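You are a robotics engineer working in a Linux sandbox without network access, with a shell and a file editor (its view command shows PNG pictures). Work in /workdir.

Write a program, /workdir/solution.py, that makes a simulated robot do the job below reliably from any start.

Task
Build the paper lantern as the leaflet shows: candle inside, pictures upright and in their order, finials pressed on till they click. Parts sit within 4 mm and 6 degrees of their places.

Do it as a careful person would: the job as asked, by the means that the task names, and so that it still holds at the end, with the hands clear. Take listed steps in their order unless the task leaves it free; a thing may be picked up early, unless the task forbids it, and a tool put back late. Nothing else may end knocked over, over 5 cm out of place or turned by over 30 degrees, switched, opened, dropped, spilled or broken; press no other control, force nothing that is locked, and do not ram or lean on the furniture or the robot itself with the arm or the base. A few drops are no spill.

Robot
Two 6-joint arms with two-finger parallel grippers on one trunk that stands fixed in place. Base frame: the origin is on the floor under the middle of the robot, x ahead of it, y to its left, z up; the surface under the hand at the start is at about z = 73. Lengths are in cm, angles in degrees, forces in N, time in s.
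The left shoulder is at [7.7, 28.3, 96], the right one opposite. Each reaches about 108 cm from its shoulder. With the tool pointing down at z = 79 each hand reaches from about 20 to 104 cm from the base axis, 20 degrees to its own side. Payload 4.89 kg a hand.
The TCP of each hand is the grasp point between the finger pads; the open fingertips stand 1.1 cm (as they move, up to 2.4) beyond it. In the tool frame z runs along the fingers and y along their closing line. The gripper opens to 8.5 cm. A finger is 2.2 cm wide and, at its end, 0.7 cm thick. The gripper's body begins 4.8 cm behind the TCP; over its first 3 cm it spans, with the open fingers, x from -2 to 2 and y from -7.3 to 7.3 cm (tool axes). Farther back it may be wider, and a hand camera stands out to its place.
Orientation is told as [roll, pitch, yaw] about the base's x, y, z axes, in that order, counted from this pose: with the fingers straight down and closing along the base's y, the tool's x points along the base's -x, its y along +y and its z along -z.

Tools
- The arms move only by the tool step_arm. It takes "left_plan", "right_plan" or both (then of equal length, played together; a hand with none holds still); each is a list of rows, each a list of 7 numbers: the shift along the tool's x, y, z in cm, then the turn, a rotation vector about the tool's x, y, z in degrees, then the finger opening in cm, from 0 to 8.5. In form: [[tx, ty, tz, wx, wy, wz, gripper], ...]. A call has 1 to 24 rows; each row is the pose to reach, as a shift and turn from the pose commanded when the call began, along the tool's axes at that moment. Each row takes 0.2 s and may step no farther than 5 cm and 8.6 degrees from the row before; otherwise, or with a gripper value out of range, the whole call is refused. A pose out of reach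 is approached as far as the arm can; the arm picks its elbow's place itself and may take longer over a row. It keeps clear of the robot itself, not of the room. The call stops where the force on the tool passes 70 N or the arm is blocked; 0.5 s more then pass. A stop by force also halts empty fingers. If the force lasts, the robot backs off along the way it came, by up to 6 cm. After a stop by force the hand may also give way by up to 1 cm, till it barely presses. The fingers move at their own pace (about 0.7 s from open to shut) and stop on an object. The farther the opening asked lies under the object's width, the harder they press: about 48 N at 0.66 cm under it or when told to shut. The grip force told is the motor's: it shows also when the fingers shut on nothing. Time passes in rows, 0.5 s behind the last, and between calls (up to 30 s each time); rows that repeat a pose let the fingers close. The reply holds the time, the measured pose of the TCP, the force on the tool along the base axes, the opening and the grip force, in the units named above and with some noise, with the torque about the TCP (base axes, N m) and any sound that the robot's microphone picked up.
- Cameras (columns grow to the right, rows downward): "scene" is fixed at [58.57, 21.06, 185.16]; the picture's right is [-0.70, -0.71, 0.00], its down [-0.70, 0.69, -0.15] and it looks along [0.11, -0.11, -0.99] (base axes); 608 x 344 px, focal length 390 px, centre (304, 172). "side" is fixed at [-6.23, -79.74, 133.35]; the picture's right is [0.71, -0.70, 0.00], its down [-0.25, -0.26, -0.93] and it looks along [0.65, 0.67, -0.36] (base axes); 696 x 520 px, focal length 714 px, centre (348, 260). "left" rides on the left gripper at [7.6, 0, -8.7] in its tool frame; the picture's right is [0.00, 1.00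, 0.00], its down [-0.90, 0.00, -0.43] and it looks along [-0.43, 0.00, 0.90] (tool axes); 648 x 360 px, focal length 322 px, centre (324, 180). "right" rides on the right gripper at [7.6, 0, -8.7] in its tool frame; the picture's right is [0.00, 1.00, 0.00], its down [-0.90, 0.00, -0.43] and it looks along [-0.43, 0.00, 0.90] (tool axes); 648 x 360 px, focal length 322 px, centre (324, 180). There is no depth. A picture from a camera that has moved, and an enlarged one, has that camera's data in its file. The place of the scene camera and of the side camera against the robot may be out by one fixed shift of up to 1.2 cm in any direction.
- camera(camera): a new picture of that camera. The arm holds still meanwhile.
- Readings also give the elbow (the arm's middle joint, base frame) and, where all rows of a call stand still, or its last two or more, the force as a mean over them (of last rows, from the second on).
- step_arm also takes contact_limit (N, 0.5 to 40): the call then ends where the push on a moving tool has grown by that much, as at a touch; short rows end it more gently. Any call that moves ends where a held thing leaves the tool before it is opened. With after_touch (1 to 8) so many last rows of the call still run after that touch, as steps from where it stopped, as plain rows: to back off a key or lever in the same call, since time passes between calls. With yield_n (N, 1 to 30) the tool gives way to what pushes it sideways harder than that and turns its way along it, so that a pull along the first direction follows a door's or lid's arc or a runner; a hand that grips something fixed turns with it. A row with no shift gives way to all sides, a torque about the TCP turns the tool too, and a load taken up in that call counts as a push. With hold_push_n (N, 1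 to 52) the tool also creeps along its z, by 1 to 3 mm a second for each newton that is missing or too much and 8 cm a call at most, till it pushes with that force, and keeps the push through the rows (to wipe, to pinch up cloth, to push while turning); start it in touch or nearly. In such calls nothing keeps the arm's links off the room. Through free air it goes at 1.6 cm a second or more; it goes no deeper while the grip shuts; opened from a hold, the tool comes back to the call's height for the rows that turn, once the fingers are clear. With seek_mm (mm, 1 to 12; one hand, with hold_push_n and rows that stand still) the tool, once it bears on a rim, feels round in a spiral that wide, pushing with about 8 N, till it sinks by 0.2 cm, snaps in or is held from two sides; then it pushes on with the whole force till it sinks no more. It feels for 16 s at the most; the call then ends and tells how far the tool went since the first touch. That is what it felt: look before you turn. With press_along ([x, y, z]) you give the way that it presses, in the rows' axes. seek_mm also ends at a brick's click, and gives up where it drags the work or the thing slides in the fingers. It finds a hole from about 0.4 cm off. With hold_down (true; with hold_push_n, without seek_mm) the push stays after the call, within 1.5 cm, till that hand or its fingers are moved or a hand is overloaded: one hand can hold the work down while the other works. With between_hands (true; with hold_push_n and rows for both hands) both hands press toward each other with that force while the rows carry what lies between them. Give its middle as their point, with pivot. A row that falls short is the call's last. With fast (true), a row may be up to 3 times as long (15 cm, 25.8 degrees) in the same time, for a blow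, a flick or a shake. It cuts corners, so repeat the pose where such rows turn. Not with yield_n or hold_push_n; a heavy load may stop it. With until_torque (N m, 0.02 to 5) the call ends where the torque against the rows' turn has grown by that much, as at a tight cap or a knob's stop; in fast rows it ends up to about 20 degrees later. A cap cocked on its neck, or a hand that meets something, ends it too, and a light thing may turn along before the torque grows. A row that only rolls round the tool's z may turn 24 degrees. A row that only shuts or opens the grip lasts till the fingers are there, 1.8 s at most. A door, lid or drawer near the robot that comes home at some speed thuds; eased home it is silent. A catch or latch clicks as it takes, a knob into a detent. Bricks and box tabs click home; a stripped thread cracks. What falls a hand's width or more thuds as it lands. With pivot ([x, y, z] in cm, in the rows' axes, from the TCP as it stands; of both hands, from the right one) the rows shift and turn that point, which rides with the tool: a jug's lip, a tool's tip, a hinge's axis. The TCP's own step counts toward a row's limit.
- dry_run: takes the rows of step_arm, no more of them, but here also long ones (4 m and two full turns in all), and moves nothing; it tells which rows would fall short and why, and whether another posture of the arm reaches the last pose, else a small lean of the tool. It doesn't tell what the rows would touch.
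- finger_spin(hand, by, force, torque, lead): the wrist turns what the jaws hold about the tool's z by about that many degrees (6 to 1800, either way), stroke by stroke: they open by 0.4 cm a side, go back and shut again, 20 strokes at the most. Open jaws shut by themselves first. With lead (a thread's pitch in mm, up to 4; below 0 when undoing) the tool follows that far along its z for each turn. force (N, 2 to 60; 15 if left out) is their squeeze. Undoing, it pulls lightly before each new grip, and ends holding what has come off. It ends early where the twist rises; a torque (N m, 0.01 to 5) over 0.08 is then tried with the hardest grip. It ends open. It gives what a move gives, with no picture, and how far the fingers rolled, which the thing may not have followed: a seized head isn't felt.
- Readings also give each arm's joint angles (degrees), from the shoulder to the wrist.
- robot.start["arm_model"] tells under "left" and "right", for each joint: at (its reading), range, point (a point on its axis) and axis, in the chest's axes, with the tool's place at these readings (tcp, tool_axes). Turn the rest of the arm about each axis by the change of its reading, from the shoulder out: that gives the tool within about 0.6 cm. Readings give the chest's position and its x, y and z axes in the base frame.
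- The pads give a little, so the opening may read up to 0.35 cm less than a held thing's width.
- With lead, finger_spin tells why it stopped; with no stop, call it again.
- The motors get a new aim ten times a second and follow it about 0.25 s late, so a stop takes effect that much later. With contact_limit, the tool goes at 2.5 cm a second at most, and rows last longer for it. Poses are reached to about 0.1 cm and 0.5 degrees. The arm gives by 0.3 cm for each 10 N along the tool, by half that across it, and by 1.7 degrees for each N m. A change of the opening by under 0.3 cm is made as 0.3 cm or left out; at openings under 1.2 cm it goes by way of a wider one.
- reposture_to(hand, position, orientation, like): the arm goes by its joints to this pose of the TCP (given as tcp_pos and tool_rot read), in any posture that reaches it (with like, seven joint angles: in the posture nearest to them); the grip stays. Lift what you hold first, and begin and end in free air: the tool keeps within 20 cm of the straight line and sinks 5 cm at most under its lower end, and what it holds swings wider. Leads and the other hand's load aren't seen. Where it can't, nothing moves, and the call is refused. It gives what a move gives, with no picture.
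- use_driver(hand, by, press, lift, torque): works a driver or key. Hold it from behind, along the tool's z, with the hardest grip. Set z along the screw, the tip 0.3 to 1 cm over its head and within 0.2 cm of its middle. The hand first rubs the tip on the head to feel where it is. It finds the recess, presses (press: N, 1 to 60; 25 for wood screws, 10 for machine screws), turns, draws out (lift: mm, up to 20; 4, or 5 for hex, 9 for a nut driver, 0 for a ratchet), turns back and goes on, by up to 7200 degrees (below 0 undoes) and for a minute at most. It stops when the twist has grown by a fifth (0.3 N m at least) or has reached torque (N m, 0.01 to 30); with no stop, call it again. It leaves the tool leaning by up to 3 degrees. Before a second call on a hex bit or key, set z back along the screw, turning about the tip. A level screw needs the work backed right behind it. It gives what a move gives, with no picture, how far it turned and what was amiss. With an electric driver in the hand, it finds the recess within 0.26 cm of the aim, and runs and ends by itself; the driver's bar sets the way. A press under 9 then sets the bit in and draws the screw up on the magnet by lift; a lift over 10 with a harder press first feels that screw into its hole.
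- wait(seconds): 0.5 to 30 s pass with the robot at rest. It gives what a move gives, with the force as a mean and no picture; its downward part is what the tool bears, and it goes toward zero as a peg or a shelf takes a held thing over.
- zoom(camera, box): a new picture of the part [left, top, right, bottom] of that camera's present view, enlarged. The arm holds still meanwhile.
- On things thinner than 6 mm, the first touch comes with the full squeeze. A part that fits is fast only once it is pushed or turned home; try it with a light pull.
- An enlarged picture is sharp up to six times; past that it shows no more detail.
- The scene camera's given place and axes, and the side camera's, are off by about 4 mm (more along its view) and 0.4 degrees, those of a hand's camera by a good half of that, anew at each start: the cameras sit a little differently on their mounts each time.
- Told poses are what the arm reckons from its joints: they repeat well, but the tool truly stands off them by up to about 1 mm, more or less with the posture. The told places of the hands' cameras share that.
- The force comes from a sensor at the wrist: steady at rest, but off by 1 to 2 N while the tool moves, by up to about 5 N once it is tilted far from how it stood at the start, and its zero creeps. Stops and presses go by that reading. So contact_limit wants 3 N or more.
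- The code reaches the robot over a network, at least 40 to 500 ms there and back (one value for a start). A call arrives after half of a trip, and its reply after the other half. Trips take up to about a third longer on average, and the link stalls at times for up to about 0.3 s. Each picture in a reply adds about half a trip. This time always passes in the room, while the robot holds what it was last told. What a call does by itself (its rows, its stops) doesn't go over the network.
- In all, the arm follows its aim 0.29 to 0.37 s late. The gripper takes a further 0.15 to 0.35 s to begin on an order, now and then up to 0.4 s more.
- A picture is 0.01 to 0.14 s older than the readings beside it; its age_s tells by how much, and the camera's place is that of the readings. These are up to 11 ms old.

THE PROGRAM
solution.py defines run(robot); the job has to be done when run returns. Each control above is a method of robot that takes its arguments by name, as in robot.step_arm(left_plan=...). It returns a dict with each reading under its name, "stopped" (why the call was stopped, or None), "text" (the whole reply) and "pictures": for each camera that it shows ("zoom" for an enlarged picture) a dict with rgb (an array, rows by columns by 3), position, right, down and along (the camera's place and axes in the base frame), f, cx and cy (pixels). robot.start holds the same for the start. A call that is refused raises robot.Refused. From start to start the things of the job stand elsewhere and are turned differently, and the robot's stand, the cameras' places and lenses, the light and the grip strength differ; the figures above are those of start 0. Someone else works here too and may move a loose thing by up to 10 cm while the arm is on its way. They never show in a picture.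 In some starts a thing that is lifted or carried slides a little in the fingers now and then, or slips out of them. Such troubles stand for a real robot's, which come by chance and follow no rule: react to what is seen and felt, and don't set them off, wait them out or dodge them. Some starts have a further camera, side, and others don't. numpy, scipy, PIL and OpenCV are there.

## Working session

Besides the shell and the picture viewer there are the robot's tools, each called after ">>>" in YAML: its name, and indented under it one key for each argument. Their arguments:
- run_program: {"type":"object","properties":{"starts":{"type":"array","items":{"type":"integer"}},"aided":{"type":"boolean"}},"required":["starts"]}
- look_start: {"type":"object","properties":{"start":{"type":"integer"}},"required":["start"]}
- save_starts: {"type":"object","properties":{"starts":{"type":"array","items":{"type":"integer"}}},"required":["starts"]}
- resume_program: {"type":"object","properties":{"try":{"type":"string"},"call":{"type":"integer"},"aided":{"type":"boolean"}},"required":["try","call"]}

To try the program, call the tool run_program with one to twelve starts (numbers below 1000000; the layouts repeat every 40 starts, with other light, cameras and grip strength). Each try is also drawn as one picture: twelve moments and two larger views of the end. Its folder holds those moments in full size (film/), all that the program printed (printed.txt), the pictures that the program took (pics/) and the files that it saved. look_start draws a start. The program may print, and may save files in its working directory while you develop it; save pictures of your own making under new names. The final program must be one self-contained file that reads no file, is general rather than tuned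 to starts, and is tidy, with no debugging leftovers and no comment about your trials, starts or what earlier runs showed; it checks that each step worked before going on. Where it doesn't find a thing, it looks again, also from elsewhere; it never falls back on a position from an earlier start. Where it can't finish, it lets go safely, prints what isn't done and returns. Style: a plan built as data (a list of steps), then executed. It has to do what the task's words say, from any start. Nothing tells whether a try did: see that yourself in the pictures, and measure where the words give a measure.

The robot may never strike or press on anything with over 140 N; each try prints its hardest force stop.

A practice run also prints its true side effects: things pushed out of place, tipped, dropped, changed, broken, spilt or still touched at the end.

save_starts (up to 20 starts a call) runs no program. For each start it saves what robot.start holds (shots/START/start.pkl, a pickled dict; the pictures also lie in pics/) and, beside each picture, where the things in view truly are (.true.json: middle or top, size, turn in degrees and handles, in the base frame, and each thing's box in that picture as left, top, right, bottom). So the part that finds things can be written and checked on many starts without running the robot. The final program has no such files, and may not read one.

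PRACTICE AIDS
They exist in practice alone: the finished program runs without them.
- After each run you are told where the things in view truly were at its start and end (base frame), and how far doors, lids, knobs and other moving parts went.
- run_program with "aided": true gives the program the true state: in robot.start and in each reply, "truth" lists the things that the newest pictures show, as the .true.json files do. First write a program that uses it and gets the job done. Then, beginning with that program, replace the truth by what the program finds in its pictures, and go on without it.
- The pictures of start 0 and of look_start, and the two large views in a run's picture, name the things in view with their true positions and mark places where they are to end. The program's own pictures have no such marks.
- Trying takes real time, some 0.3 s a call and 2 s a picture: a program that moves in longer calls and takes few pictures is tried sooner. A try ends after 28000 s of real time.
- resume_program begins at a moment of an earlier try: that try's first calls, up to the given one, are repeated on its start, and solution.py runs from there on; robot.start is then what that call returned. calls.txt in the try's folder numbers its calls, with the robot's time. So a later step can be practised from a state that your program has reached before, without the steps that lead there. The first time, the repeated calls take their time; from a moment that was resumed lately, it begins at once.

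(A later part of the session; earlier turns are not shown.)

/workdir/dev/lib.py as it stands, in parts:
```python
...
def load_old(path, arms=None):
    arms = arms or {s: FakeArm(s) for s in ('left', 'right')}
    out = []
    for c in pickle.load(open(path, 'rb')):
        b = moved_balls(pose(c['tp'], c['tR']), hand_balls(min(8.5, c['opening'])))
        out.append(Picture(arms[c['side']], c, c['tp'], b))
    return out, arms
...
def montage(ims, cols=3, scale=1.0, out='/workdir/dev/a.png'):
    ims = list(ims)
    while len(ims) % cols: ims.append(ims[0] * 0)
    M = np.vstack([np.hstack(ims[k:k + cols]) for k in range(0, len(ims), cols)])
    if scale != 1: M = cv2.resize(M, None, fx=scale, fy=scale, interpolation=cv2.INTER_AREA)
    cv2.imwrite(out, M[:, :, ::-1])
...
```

View /workdir/start0/pics/000_scene.png

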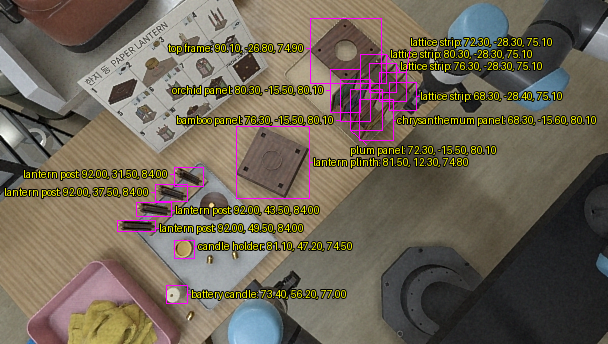

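View /workdir/start0/pics/000_side.png

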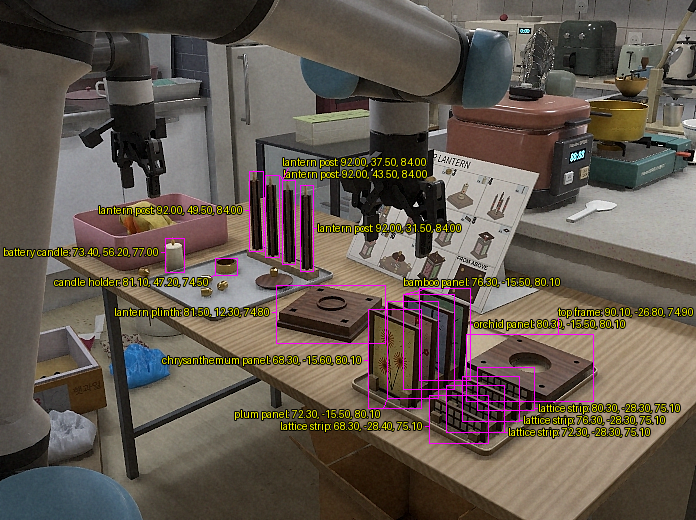

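```bash
cd /workdir && ls shots/0 shots/0/pics && cat shots/0/pics/*scene*.true.json | head -60; ls runs/003_start0/pics runs/004_start0/pics runs/005_start0/pics runs/009_start23/pics; cat solution.py | tail -40
```

```text
shots/0:
pics
start.pkl

shots/0/pics:
000_left.json
000_left.png
000_left.true.json
000_right.json
000_right.png
000_right.true.json
000_scene.json
000_scene.png
000_scene.true.json
000_side.json
000_side.png
000_side.true.json
{"time_s": 0.0, "things": [{"name": "lantern plinth", "centre": [81.5, 12.3, 74.8], "size": [16.0, 16.0, 3.7], "yaw": -71.0, "tilt": 0, "foot_top_z": [73.0, 76.7], "box": [236, 126, 309, 198]}, {"name": "lantern post", "centre": [92.0, 49.5, 84.0], "size": [1.8, 1.8, 21.0], "yaw": -90.0, "tilt": 0, "foot_top_z": [73.5, 94.5], "box": [117, 220, 155, 231]}, {"name": "lantern post", "centre": [92.0, 43.5, 84.0], "size": [1.8, 1.8, 21.0], "yaw": -90.0, "tilt": 0, "foot_top_z": [73.5, 94.5], "box": [136, 202, 171, 216]}, {"name": "lantern post", "centre": [92.0, 37.5, 84.0], "size": [1.8, 1.8, 21.0], "yaw": -90.0, "tilt": 0, "foot_top_z": [73.5, 94.5], "box": [155, 184, 187, 201]}, {"name": "lantern post", "centre": [92.0, 31.5, 84.0], "size": [1.8, 1.8, 21.0], "yaw": -90.0, "tilt": 0, "foot_top_z": [73.5, 94.5], "box": [174, 167, 203, 186]}, {"name": "plum panel", "centre": [72.3, -15.5, 80.1], "size": [10.0, 0.5, 13.4], "yaw": -90.0, "tilt": 1, "foot_top_z": [73.4, 86.8], "box": [350, 89, 382, 130]}, {"name": "lattice strip", "centre": [80.3, -28.3, 75.1], "size": [10.0, 0.5, 3.4], "yaw": -90.0, "tilt": 0, "foot_top_z": [73.4, 76.8], "box": [360, 54, 386, 83]}, {"name": "orchid panel", "centre": [80.3, -15.5, 80.1], "size": [10.0, 0.5, 13.4], "yaw": -90.0, "tilt": 1, "foot_top_z": [73.4, 86.8], "box": [330, 69, 360, 112]}, {"name":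 "lattice strip", "centre": [76.3, -28.3, 75.1], "size": [10.0, 0.5, 3.4], "yaw": -90.0, "tilt": 0, "foot_top_z": [73.4, 76.8], "box": [369, 63, 396, 92]}, {"name": "chrysanthemum panel", "centre": [68.3, -15.6, 80.1], "size": [10.0, 0.5, 13.4], "yaw": -90.0, "tilt": 1, "foot_top_z": [73.4, 86.8], "box": [359, 99, 393, 140]}, {"name": "lattice strip", "centre": [72.3, -28.3, 75.1], "size": [10.0, 0.5, 3.4], "yaw": -90.0, "tilt": 0, "foot_top_z": [73.4, 76.8], "box": [379, 72, 406, 101]}, {"name": "bamboo panel", "centre": [76.3, -15.5, 80.1], "size": [10.0, 0.5, 13.4], "yaw": -90.0, "tilt": 1, "foot_top_z": [73.4, 86.8], "box": [340, 79, 370, 121]}, {"name": "lattice strip", "centre": [68.3, -28.4, 75.1], "size": [10.0, 0.5, 3.4], "yaw": -90.0, "tilt": 0, "foot_top_z": [73.4, 76.8], "box": [389, 82, 416, 110]}, {"name": "candle holder", "centre": [81.1, 47.2, 74.5], "size": [5.0, 5.0, 2.2], "yaw": 87.0, "tilt": 0, "foot_top_z": [73.4, 75.6], "box": [174, 240, 194, 258]}, {"name": "battery candle", "centre": [73.4, 56.2, 77.0], "size": [3.8, 3.8, 8.0], "yaw": 99.0, "tilt": 0, "foot_top_z": [73.0, 81.0], "box": [166, 285, 187, 303]}, {"name": "top frame", "centre": [90.1, -26.8, 74.9], "size": [15.0, 15.0, 1.0], "yaw": -90.0, "tilt": 0, "foot_top_z": [74.4, 75.4], "box": [310, 18, 381, 83]}]}runs/003_start0/pics:
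000_left.json
000_left.png
000_right.json
000_right.png
000_scene.json
000_scene.png
000_side.json
000_side.png
001_zoom.json
001_zoom.png
002_zoom.json
002_zoom.png
003_zoom.json
003_zoom.png
004_zoom.json
004_zoom.png
005_zoom.json
005_zoom.png
006_zoom.json
006_zoom.png
007_zoom.json
007_zoom.png

runs/004_start0/pics:
000_left.json
000_left.png
000_right.json
000_right.png
000_scene.json
000_scene.png
000_side.json
000_side.png
003_left.json
003_left.png
004_zoom.json
004_zoom.png
006_zoom.json
006_zoom.png
007_zoom.json
007_zoom.png
008_zoom.json
008_zoom.png

runs/005_start0/pics:
000_left.json
000_left.png
000_right.json
000_right.png
000_scene.json
000_scene.png
000_side.json
000_side.png
003_left.json
003_left.png
004_zoom.json
004_zoom.png
006_zoom.json
006_zoom.png
007_zoom.json
007_zoom.png
008_zoom.json
008_zoom.png
009_zoom.json
009_zoom.png
010_zoom.json
010_zoom.png
014_left.json
014_left.png
015_zoom.json
015_zoom.png
016_zoom.json
016_zoom.png
020_left.json
020_left.png
021_zoom.json
021_zoom.png
025_left.json
025_left.png
026_zoom.json
026_zoom.png
029_left.json
029_left.png
031_zoom.json
031_zoom.png

runs/009_start23/pics:
000_left.json
000_left.png
000_right.json
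000_right.png
000_scene.json
000_scene.png
000_side.json
000_side.png
004_zoom.json
004_zoom.png
006_zoom.json
006_zoom.png
007_zoom.json
007_zoom.png
008_zoom.json
008_zoom.png
010_zoom.json
010_zoom.png
011_zoom.json
011_zoom.png
012_zoom.json
012_zoom.png
013_zoom.json
013_zoom.png
014_zoom.json
014_zoom.png
015_zoom.json
015_zoom.png
020_zoom.json
020_zoom.png
034_zoom.json
034_zoom.png
035_zoom.json
035_zoom.png
037_left.json
037_left.png
039_left.json
039_left.png
            n += 1
        return s.play(P[1:]+P[-1:], g)
    def view(s, P, yaw, lean, dist, up=8):
        H = hand_pose([0,0,0], yaw, lean)
        T = pose(np.array(P) - apply(H @ CAMERA, [0, -dist*math.sin(math.radians(up)), dist*math.cos(math.radians(up))])) @ H
        if joints_for(s.side, T) is None: print("skip", P, yaw, lean); return False
        s.swing(T); return True
    def shot(s, P=None, k=1, tag=""):
        if k == 1: c = s.robot.camera(camera=s.side)["pictures"][s.side]
        else:
            d = apply(inverse(s.T @ CAMERA), P); u, v = 324+321.5*d[0]/d[2], 180+321.5*d[1]/d[2]
            w, h = 324/k, 180/k; u = min(max(u,w),648-w); v = min(max(v,h),360-h)
            c = s.robot.zoom(camera=s.side, box=[u-w,v-h,u+w,v+h])["pictures"]["zoom"]
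        s.shots.append(dict(c, tp=s.T[:3,3].copy(), tR=s.T[:3,:3].copy(), side=s.side, tag=tag, opening=s.r[s.side+"_opening"]))
def run(robot):
    L, R = DArm(robot, "left"), DArm(robot, "right")
    R.line(pose([45,-40,112]) @ FINGERS_DOWN); L.line(pose([55,30,108]) @ FINGERS_DOWN)
    def both(P,k,tag,views):
        for yaw,lean,dist in views:
            if L.view(P,yaw,lean,dist,12): L.shot(P,k,tag)
    F=[71.9,37.8,74.3]
    both([72,31,74.5],1.2,"tray",[(0,10,24)])
    L.shot([76.2,23.7,75],3,"lid"); L.shot([86,20.4,74.5],5,"holder"); L.shot([76.2,41.7,77.4],2.5,"candle")
    both([76.2,23.7,75],3,"lid side",[(0,35,30)])
    L.shot([86,20.4,74.5],6,"holder"); L.shot([76.2,41.7,77.4],3.5,"candle"); L.shot([66,27,74],4,"rim")
    L.shot([76.7,-2.7,75],2,"plinth"); L.shot([70,52,78],2,"bin")
    L.swing(hand_pose([60,30,100],0))
    L.swing(hand_pose([65,30,105],160,-25))
    both([72,31,74.5],2,"fin",[(160,-35,24)])
    L.swing(hand_pose([65,30,105],160,-25)); L.swing(hand_pose([65,15,100],0))
    # slide the plinth
    H=hand_pose([76.68,-2.74,78.1],-40,10)
    L.swing(raised(H,6),8.0); L.line(H,step=1,contact_limit=6); print(L.r["text"][:150], L.r["stopped"])
    L.line(L.aim,0,hold=1); print("ring",L.r["left_opening"],L.r["left_wrist_force"])
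    L.line(hand_pose([72,2,78.15],-5,10),step=0.5); print(L.r["text"][:150])
    L.line(L.aim,8.0,hold=1); L.line(raised(L.aim,8))
    both([72,2,76],1.5,"plinth",[(0,0,30)]); L.shot([72,2,76],4,"ring")
    L.swing(hand_pose([70,10,112],0,10)); L.shot(tag="leaflet")
    L.swing(hand_pose([70,30,112],-30,10)); L.shot(tag="leaflet")
    pickle.dump(L.shots + R.shots, open("shots.pkl", "wb"))
```

```bash
cd /workdir && cat > dev/lay.py <<'EOF'
import json,glob,pickle,numpy as np
def truth(n):
    out={}
    for f in glob.glob(f'/workdir/shots/{n}/pics/*.true.json'):
        d=json.load(open(f))
        d=d if isinstance(d,list) else d.get('things',d)
        for t in d:
            key=(t['name'],tuple(np.round(t['centre'],1)))
            out[key]=t
    return list(out.values())
if __name__=='__main__':
  for n in range(40):
    T=truth(n)
    s=pickle.load(open(f'/workdir/shots/{n}/start.pkl','rb'))
    def g(nm): return [t for t in T if t['name'].startswith(nm)]
    def f(t): return '(%.0f,%.0f|%.0f)'%(t['centre'][0],t['centre'][1],t.get('yaw',0))
    ps=sorted(g('lantern post'),key=lambda t:t['centre'][1])
    print(n,'side' in s['pictures'],'pl',*map(f,g('lantern plinth')),'posts',f(ps[0]),f(ps[-1]),'chr',*map(f,g('chrys')),'fr',*map(f,g('top')),'h',*map(f,g('candle holder')),'c',*map(f,g('battery')),'L',np.round(s['left_tcp_pos']),'R',np.round(s['right_tcp_pos']))
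EOF
python dev/lay.py
```

```text
0 True pl (82,12|-71) posts (92,32|-90) (92,50|-90) chr (68,-16|-90) fr (90,-27|-90) h (81,47|87) c (73,56|99) L [ 55.  34. 100.] R [ 63. -20. 102.]
1 True pl (77,6|44) posts (92,32|-90) (92,50|-90) chr (66,-17|-85) fr (88,-26|-85) h (68,47|-145) c (66,58|140) L [ 64.  33. 109.] R [ 65. -24. 108.]
2 True pl (76,18|-169) posts (92,36|-90) (92,54|-90) chr (67,-9|-92) fr (89,-21|-92) h (85,41|-110) c (77,63|-153) L [ 62.  50. 100.] R [ 55. -12. 107.]
3 True pl (78,3|-7) posts (93,28|-88) (93,46|-88) chr (67,-20|-92) fr (88,-32|-92) h (73,27|-151) c (68,39|135) L [ 64.  40. 103.] R [ 62. -20. 110.]
4 True pl (82,12|140) posts (96,37|-91) (97,55|-91) chr (73,-11|-91) fr (95,-23|-91) h (82,40|0) c (89,35|-54) L [ 60.  40. 102.] R [ 63. -17. 107.]
5 True pl (84,17|68) posts (93,39|-84) (91,57|-84) chr (67,-13|-86) fr (89,-23|-86) h (79,57|-145) c (85,47|120) L [ 67.  39. 102.] R [ 64. -20. 103.]
6 True pl (86,18|-58) posts (92,42|-90) (92,60|-90) chr (70,-4|-98) fr (90,-18|-98) h (66,68|16) c (86,50|12) L [ 54.  46. 107.] R [ 66. -18. 104.]
7 True pl (84,1|75) posts (92,22|-90) (92,40|-90) chr (66,-26|-84) fr (89,-35|-84) h (82,39|98) c (67,24|-146) L [ 53.  19. 109.] R [ 50. -25. 103.]
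8 True pl (88,3|19) posts (102,22|-90) (102,40|-90) chr (77,-25|-92) fr (98,-37|-92) h (77,20|-105) c (74,48|128) L [ 62.  33. 110.] R [ 63. -25. 110.]
9 True pl (88,4|86) posts (92,32|-90) (92,50|-90) chr (69,-16|-91) fr (90,-28|-91) h (75,49|0) c (78,58|165) L [ 49.  28. 110.] R [ 67. -27. 106.]
10 True pl (88,-12|-167) posts (92,12|-90) (92,30|-90) chr (68,-35|-92) fr (90,-47|-92) h (76,13|176) c (71,39|-8) L [ 63.  23. 105.] R [ 58. -27. 109.]
11 True pl (90,10|2) posts (92,26|-89) (91,44|-89) chr (68,-22|-98) fr (88,-36|-98) h (84,42|-1) c (75,38|138) L [ 65.  34. 108.] R [ 66. -26. 108.]
12 True pl (79,-8|7) posts (92,10|-86) (91,28|-86) chr (66,-35|-88) fr (88,-45|-88) h (84,38|-111) c (74,26|44) L [ 54.  15. 106.] R [ 56. -30. 104.]
13 True pl (81,21|-60) posts (97,42|-90) (97,60|-90) chr (73,-4|-92) fr (94,-16|-92) h (80,61|75) c (80,69|-59) L [ 54.  44. 109.] R [ 56.  -4. 109.]
14 True pl (89,4|-74) posts (97,26|-90) (97,44|-90) chr (75,-21|-106) fr (92,-38|-106) h (77,53|-65) c (72,32|-92) L [ 60.  27. 108.] R [ 62. -17. 100.]
15 True pl (81,9|125) posts (92,32|-90) (92,50|-90) chr (68,-16|-99) fr (88,-31|-99) h (78,48|-14) c (79,59|-157) L [ 61.  26. 103.] R [ 62. -22. 101.]
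16 True pl (86,3|33) posts (93,26|-92) (93,44|-92) chr (68,-21|-93) fr (89,-34|-93) h (86,34|177) c (82,45|-1) L [ 66.  38. 103.] R [ 52. -21. 103.]
17 True pl (90,11|-109) posts (92,31|-85) (90,49|-85) chr (66,-15|-87) fr (89,-25|-87) h (83,46|178) c (66,49|15) L [ 61.  38. 109.] R [ 55. -10. 102.]
18 True pl (91,11|-66) posts (98,33|-90) (98,51|-90) chr (73,-11|-85) fr (95,-21|-85) h (74,41|87) c (75,50|-150) L [ 60.  33. 103.] R [ 54. -16. 101.]
19 True pl (76,-0|-53) posts (92,19|-96) (93,37|-96) chr (67,-28|-80) fr (90,-35|-80) h (71,40|169) c (74,26|3) L [ 53.  19. 110.] R [ 56. -25. 102.]
20 True pl (82,-4|-88) posts (92,22|-90) (92,40|-90) chr (66,-27|-92) fr (87,-40|-92) h (74,48|97) c (86,48|-104) L [ 62.  27. 107.] R [ 61. -33. 103.]
21 True pl (89,10|-162) posts (92,32|-90) (92,50|-90) chr (65,-17|-87) fr (87,-28|-87) h (69,43|-91) c (65,59|13) L [ 70.  33. 101.] R [ 55. -10. 103.]
22 True pl (76,-1|-2) posts (95,22|-88) (94,40|-88) chr (66,-26|-86) fr (88,-36|-86) h (85,34|136) c (68,33|-74) L [ 66.  35. 106.] R [ 63. -24. 101.]
23 True pl (77,-3|5) posts (92,22|-90) (92,40|-90) chr (67,-26|-86) fr (89,-36|-86) h (86,20|-66) c (76,42|-67) L [ 53.  17. 109.] R [ 59. -25. 105.]
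24 True pl (80,4|-16) posts (92,26|-90) (92,44|-90) chr (69,-20|-96) fr (89,-34|-96) h (84,28|12) c (67,31|116) L [ 58.  34. 100.] R [ 61. -26. 101.]
25 True pl (89,-10|137) posts (97,16|-90) (97,34|-90) chr (73,-31|-99) fr (93,-46|-99) h (81,36|166) c (71,33|164) L [ 69.  30. 103.] R [ 54. -27. 104.]
26 True pl (88,7|1) posts (97,32|-90) (97,50|-90) chr (70,-16|-87) fr (93,-27|-87) h (87,44|25) c (92,51|-148) L [ 57.  28. 107.] R [ 68. -19. 101.]
27 True pl (83,7|8) posts (92,32|-90) (92,50|-90) chr (66,-16|-82) fr (89,-24|-82) h (83,48|120) c (86,59|-52) L [ 36.  65. 103.] R [ 59. -14. 103.]
28 True pl (79,-5|2) posts (91,22|-88) (90,40|-88) chr (66,-28|-91) fr (88,-39|-91) h (85,33|-62) c (66,48|83) L [ 54.  16. 109.] R [ 70. -28. 100.]
29 True pl (78,4|100) posts (90,25|-91) (90,43|-91) chr (66,-22|-92) fr (88,-34|-92) h (79,42|156) c (68,53|-70) L [ 69.  32. 104.] R [ 52. -22. 104.]
30 True pl (81,9|-43) posts (97,26|-90) (97,44|-90) chr (74,-18|-106) fr (92,-35|-106) h (81,52|164) c (79,41|-59) L [ 59.  34. 102.] R [ 58. -22. 104.]
31 True pl (83,14|-61) posts (97,36|-90) (97,54|-90) chr (73,-10|-93) fr (94,-23|-93) h (87,63|-12) c (90,43|-135) L [ 64.  45. 108.] R [ 54. -16. 109.]
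32 True pl (85,5|-44) posts (97,26|-90) (97,44|-90) chr (73,-23|-101) fr (92,-38|-101) h (75,54|-168) c (82,37|63) L [ 63.  25. 108.] R [ 70. -31. 101.]
33 True pl (87,2|-161) posts (99,26|-85) (97,44|-85) chr (72,-21|-86) fr (94,-31|-86) h (83,38|146) c (79,52|32) L [ 50.  25. 110.] R [ 62. -29. 100.]
34 True pl (81,-4|84) posts (94,20|-85) (92,38|-85) chr (64,-26|-85) fr (87,-36|-85) h (66,48|-23) c (72,36|-54) L [ 54.  16. 109.] R [ 58. -29. 100.]
35 True pl (83,4|45) posts (98,28|-86) (97,46|-86) chr (73,-20|-86) fr (95,-30|-86) h (90,39|-20) c (74,39|-118) L [ 60.  34. 102.] R [ 59. -20. 105.]
36 True pl (86,-2|71) posts (101,21|-89) (101,39|-89) chr (78,-26|-95) fr (98,-39|-95) h (80,40|64) c (95,42|170) L [ 65.  25. 102.] R [ 65. -21. 100.]
37 True pl (84,12|-92) posts (90,33|-92) (91,51|-92) chr (70,-15|-100) fr (89,-30|-100) h (84,34|-172) c (67,52|9) L [ 63.  36. 107.] R [ 54. -16. 106.]
38 True pl (89,14|71) posts (96,34|-96) (98,52|-96) chr (72,-12|-87) fr (94,-22|-87) h (80,63|-89) c (90,63|-14) L [ 70.  36. 104.] R [ 62. -16. 108.]
39 True pl (89,10|-80) posts (92,32|-90) (92,50|-90) chr (66,-16|-87) fr (89,-26|-87) h (85,37|87) c (66,47|105) L [ 53.  37. 109.] R [ 53. -18. 101.]
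```

```bash
cd /workdir && cat > dev/v.py <<'EOF'
import sys,cv2,numpy as np
fs=sys.argv[2:]; cols=int(sys.argv[1])
ims=[cv2.imread(f) for f in fs]
h,w=ims[0].shape[:2]
ims=[cv2.resize(i,(w,h)) for i in ims]
while len(ims)%cols: ims.append(ims[0]*0)
cv2.imwrite('/workdir/dev/a.png',np.vstack([np.hstack(ims[k:k+cols]) for k in range(0,len(ims),cols)]))
EOF
python dev/v.py 3 runs/005_start0/pics/00[3-9]_*.png runs/005_start0/pics/010_zoom.png runs/009_start23/pics/03[79]_left.png
```

```text
(no output)
```

View /workdir/dev/a.png

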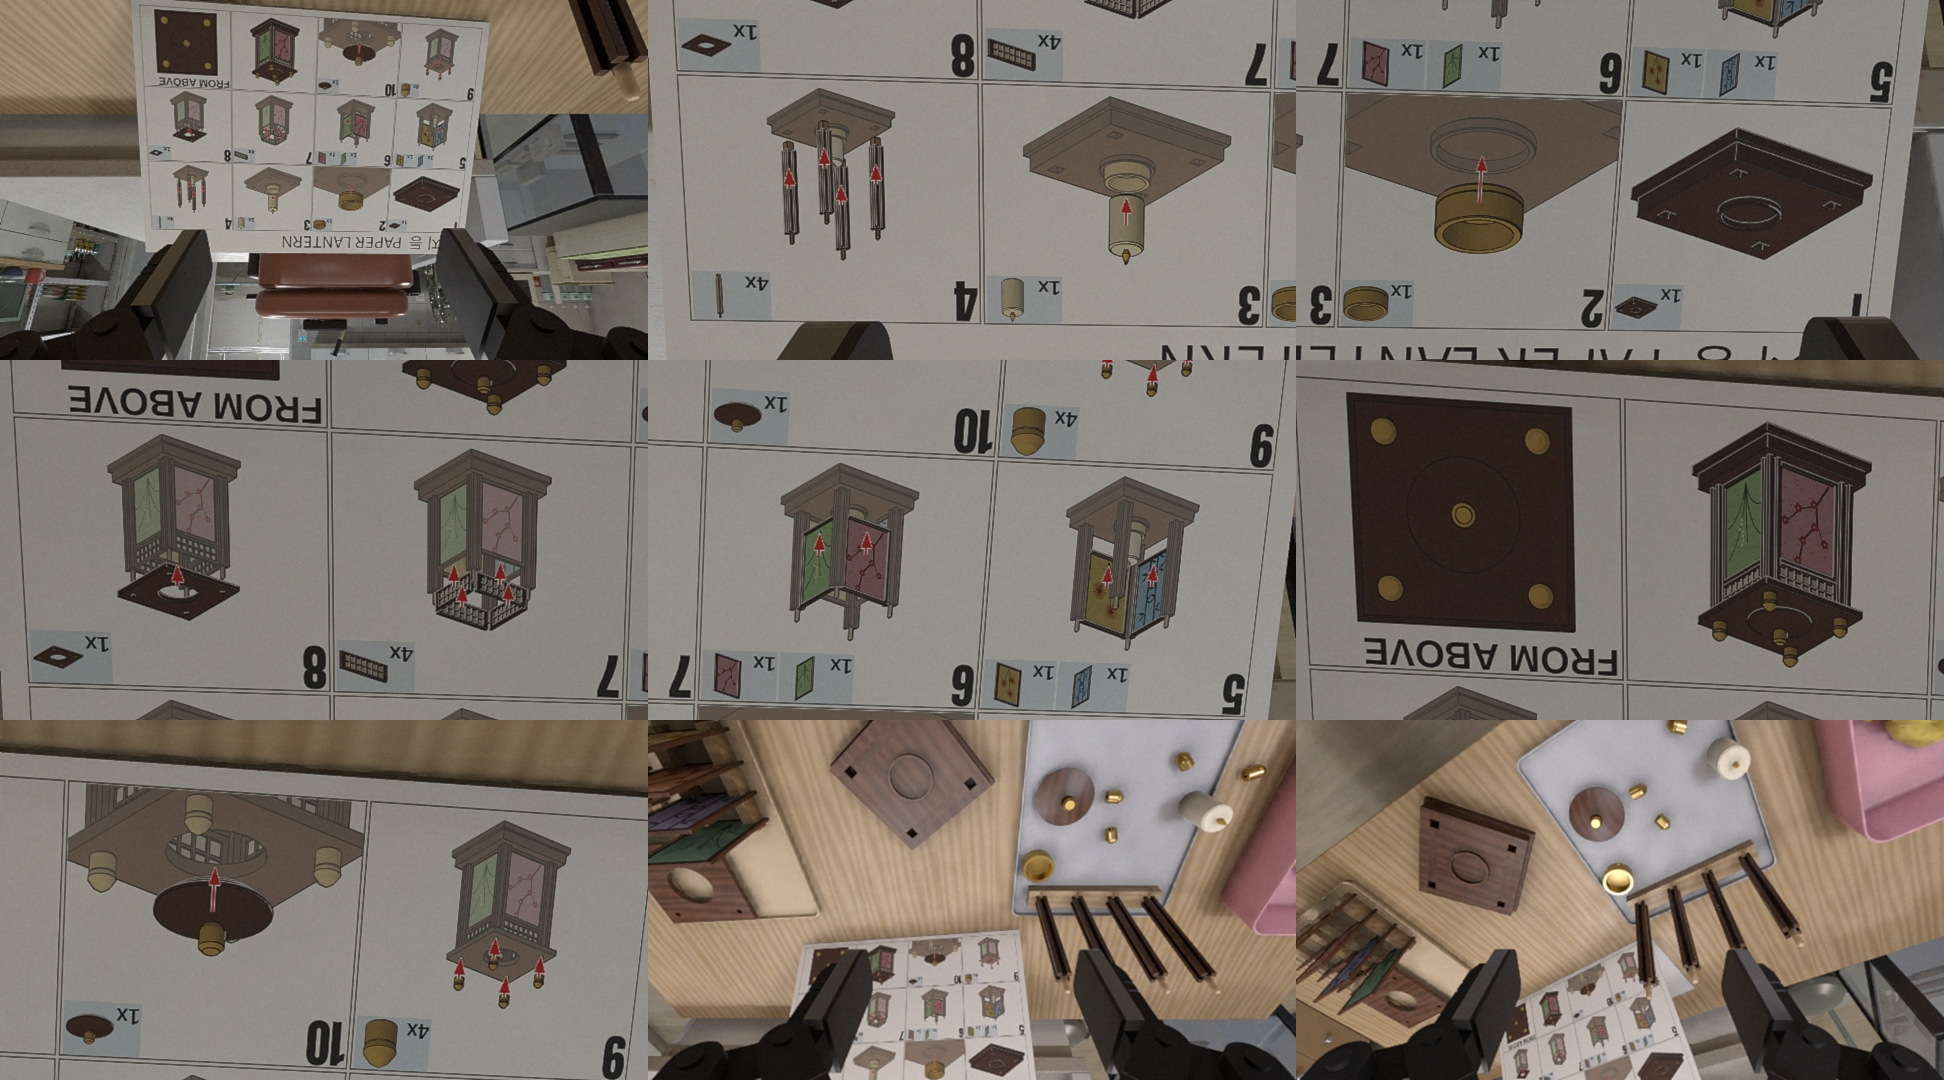

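```bash
cd /workdir && cat dev/meas.py && cat > dev/t2.py <<'EOF'
exec(open('/workdir/dev/lib.py').read())
P,arms=load_old('/workdir/runs/009_start23/shots.pkl')
montage([p.rgb.astype(np.uint8) for p in P[:12]],3,1.0)
print(len(P))
EOF
python dev/t2.py
```

```text
import sys; sys.path.insert(0,'/workdir/dev')
from vis0 import *
from scipy.signal import find_peaks
CAL={'left':[0.307,-0.09,-0.407,-0.069,0.147,-0.37],'right':[-0.194,-0.106,-0.085,-0.01,0.107,-0.055]}
def cam(c):
    x=np.array(CAL[c['side']])
    R=np.column_stack([c['right'],c['down'],c['along']]); U,_,V=np.linalg.svd(R); R=U@V
    tR=R@CAMR.T
    return c['tp']+tR@(CAMP+x[:3]), R@Rot.from_rotvec(x[3:],degrees=True).as_matrix()
def line(c,O,d,a,b,name='',side=None,th=0.12):
    s=np.arange(a,b,0.005); P=np.array(O,float)+s[:,None]*np.array(d,float)
    img=np.log(c['rgb'].astype(np.float32)+12)
    side=np.zeros(3) if side is None else np.array(side)
    pr=np.mean([sample(img,proj(*cam(c),c,P+k*side)[None])[0] for k in np.linspace(-1,1,7)],0)
    g=gaussian_filter1d(pr,4,axis=0,order=1); m=np.linalg.norm(g,axis=1)*20
    pk,_=find_peaks(m,prominence=th)
    print(name,' '.join(f"{s[k]:.3f}({'+' if g[k].sum()>0 else '-'}{m[k]:.1f})" for k in pk))
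def rect(c,O,u,v,a,b,k,out=None):
    A,B=np.meshgrid(np.arange(a[0],a[1],1/k),np.arange(b[1],b[0],-1/k))
    P=np.array(O,float)+A[...,None]*np.array(u)+B[...,None]*np.array(v)
    im=np.ascontiguousarray((255*(sample(c['rgb'],proj(*cam(c),c,P))/255.)**0.7).astype(np.uint8))
    for x in np.arange(math.ceil(a[0]),a[1]): cv2.line(im,(int((x-a[0])*k),0),(int((x-a[0])*k),8),(255,0,0)); cv2.putText(im,f"{x:.0f}",(int((x-a[0])*k),20),0,.4,(255,0,0))
    for y in np.arange(math.ceil(b[0]),b[1]): cv2.line(im,(0,int((b[1]-y)*k)),(8,int((b[1]-y)*k)),(255,0,0)); cv2.putText(im,f"{y:.0f}",(10,int((b[1]-y)*k)),0,.4,(255,0,0))
    return im
15
```

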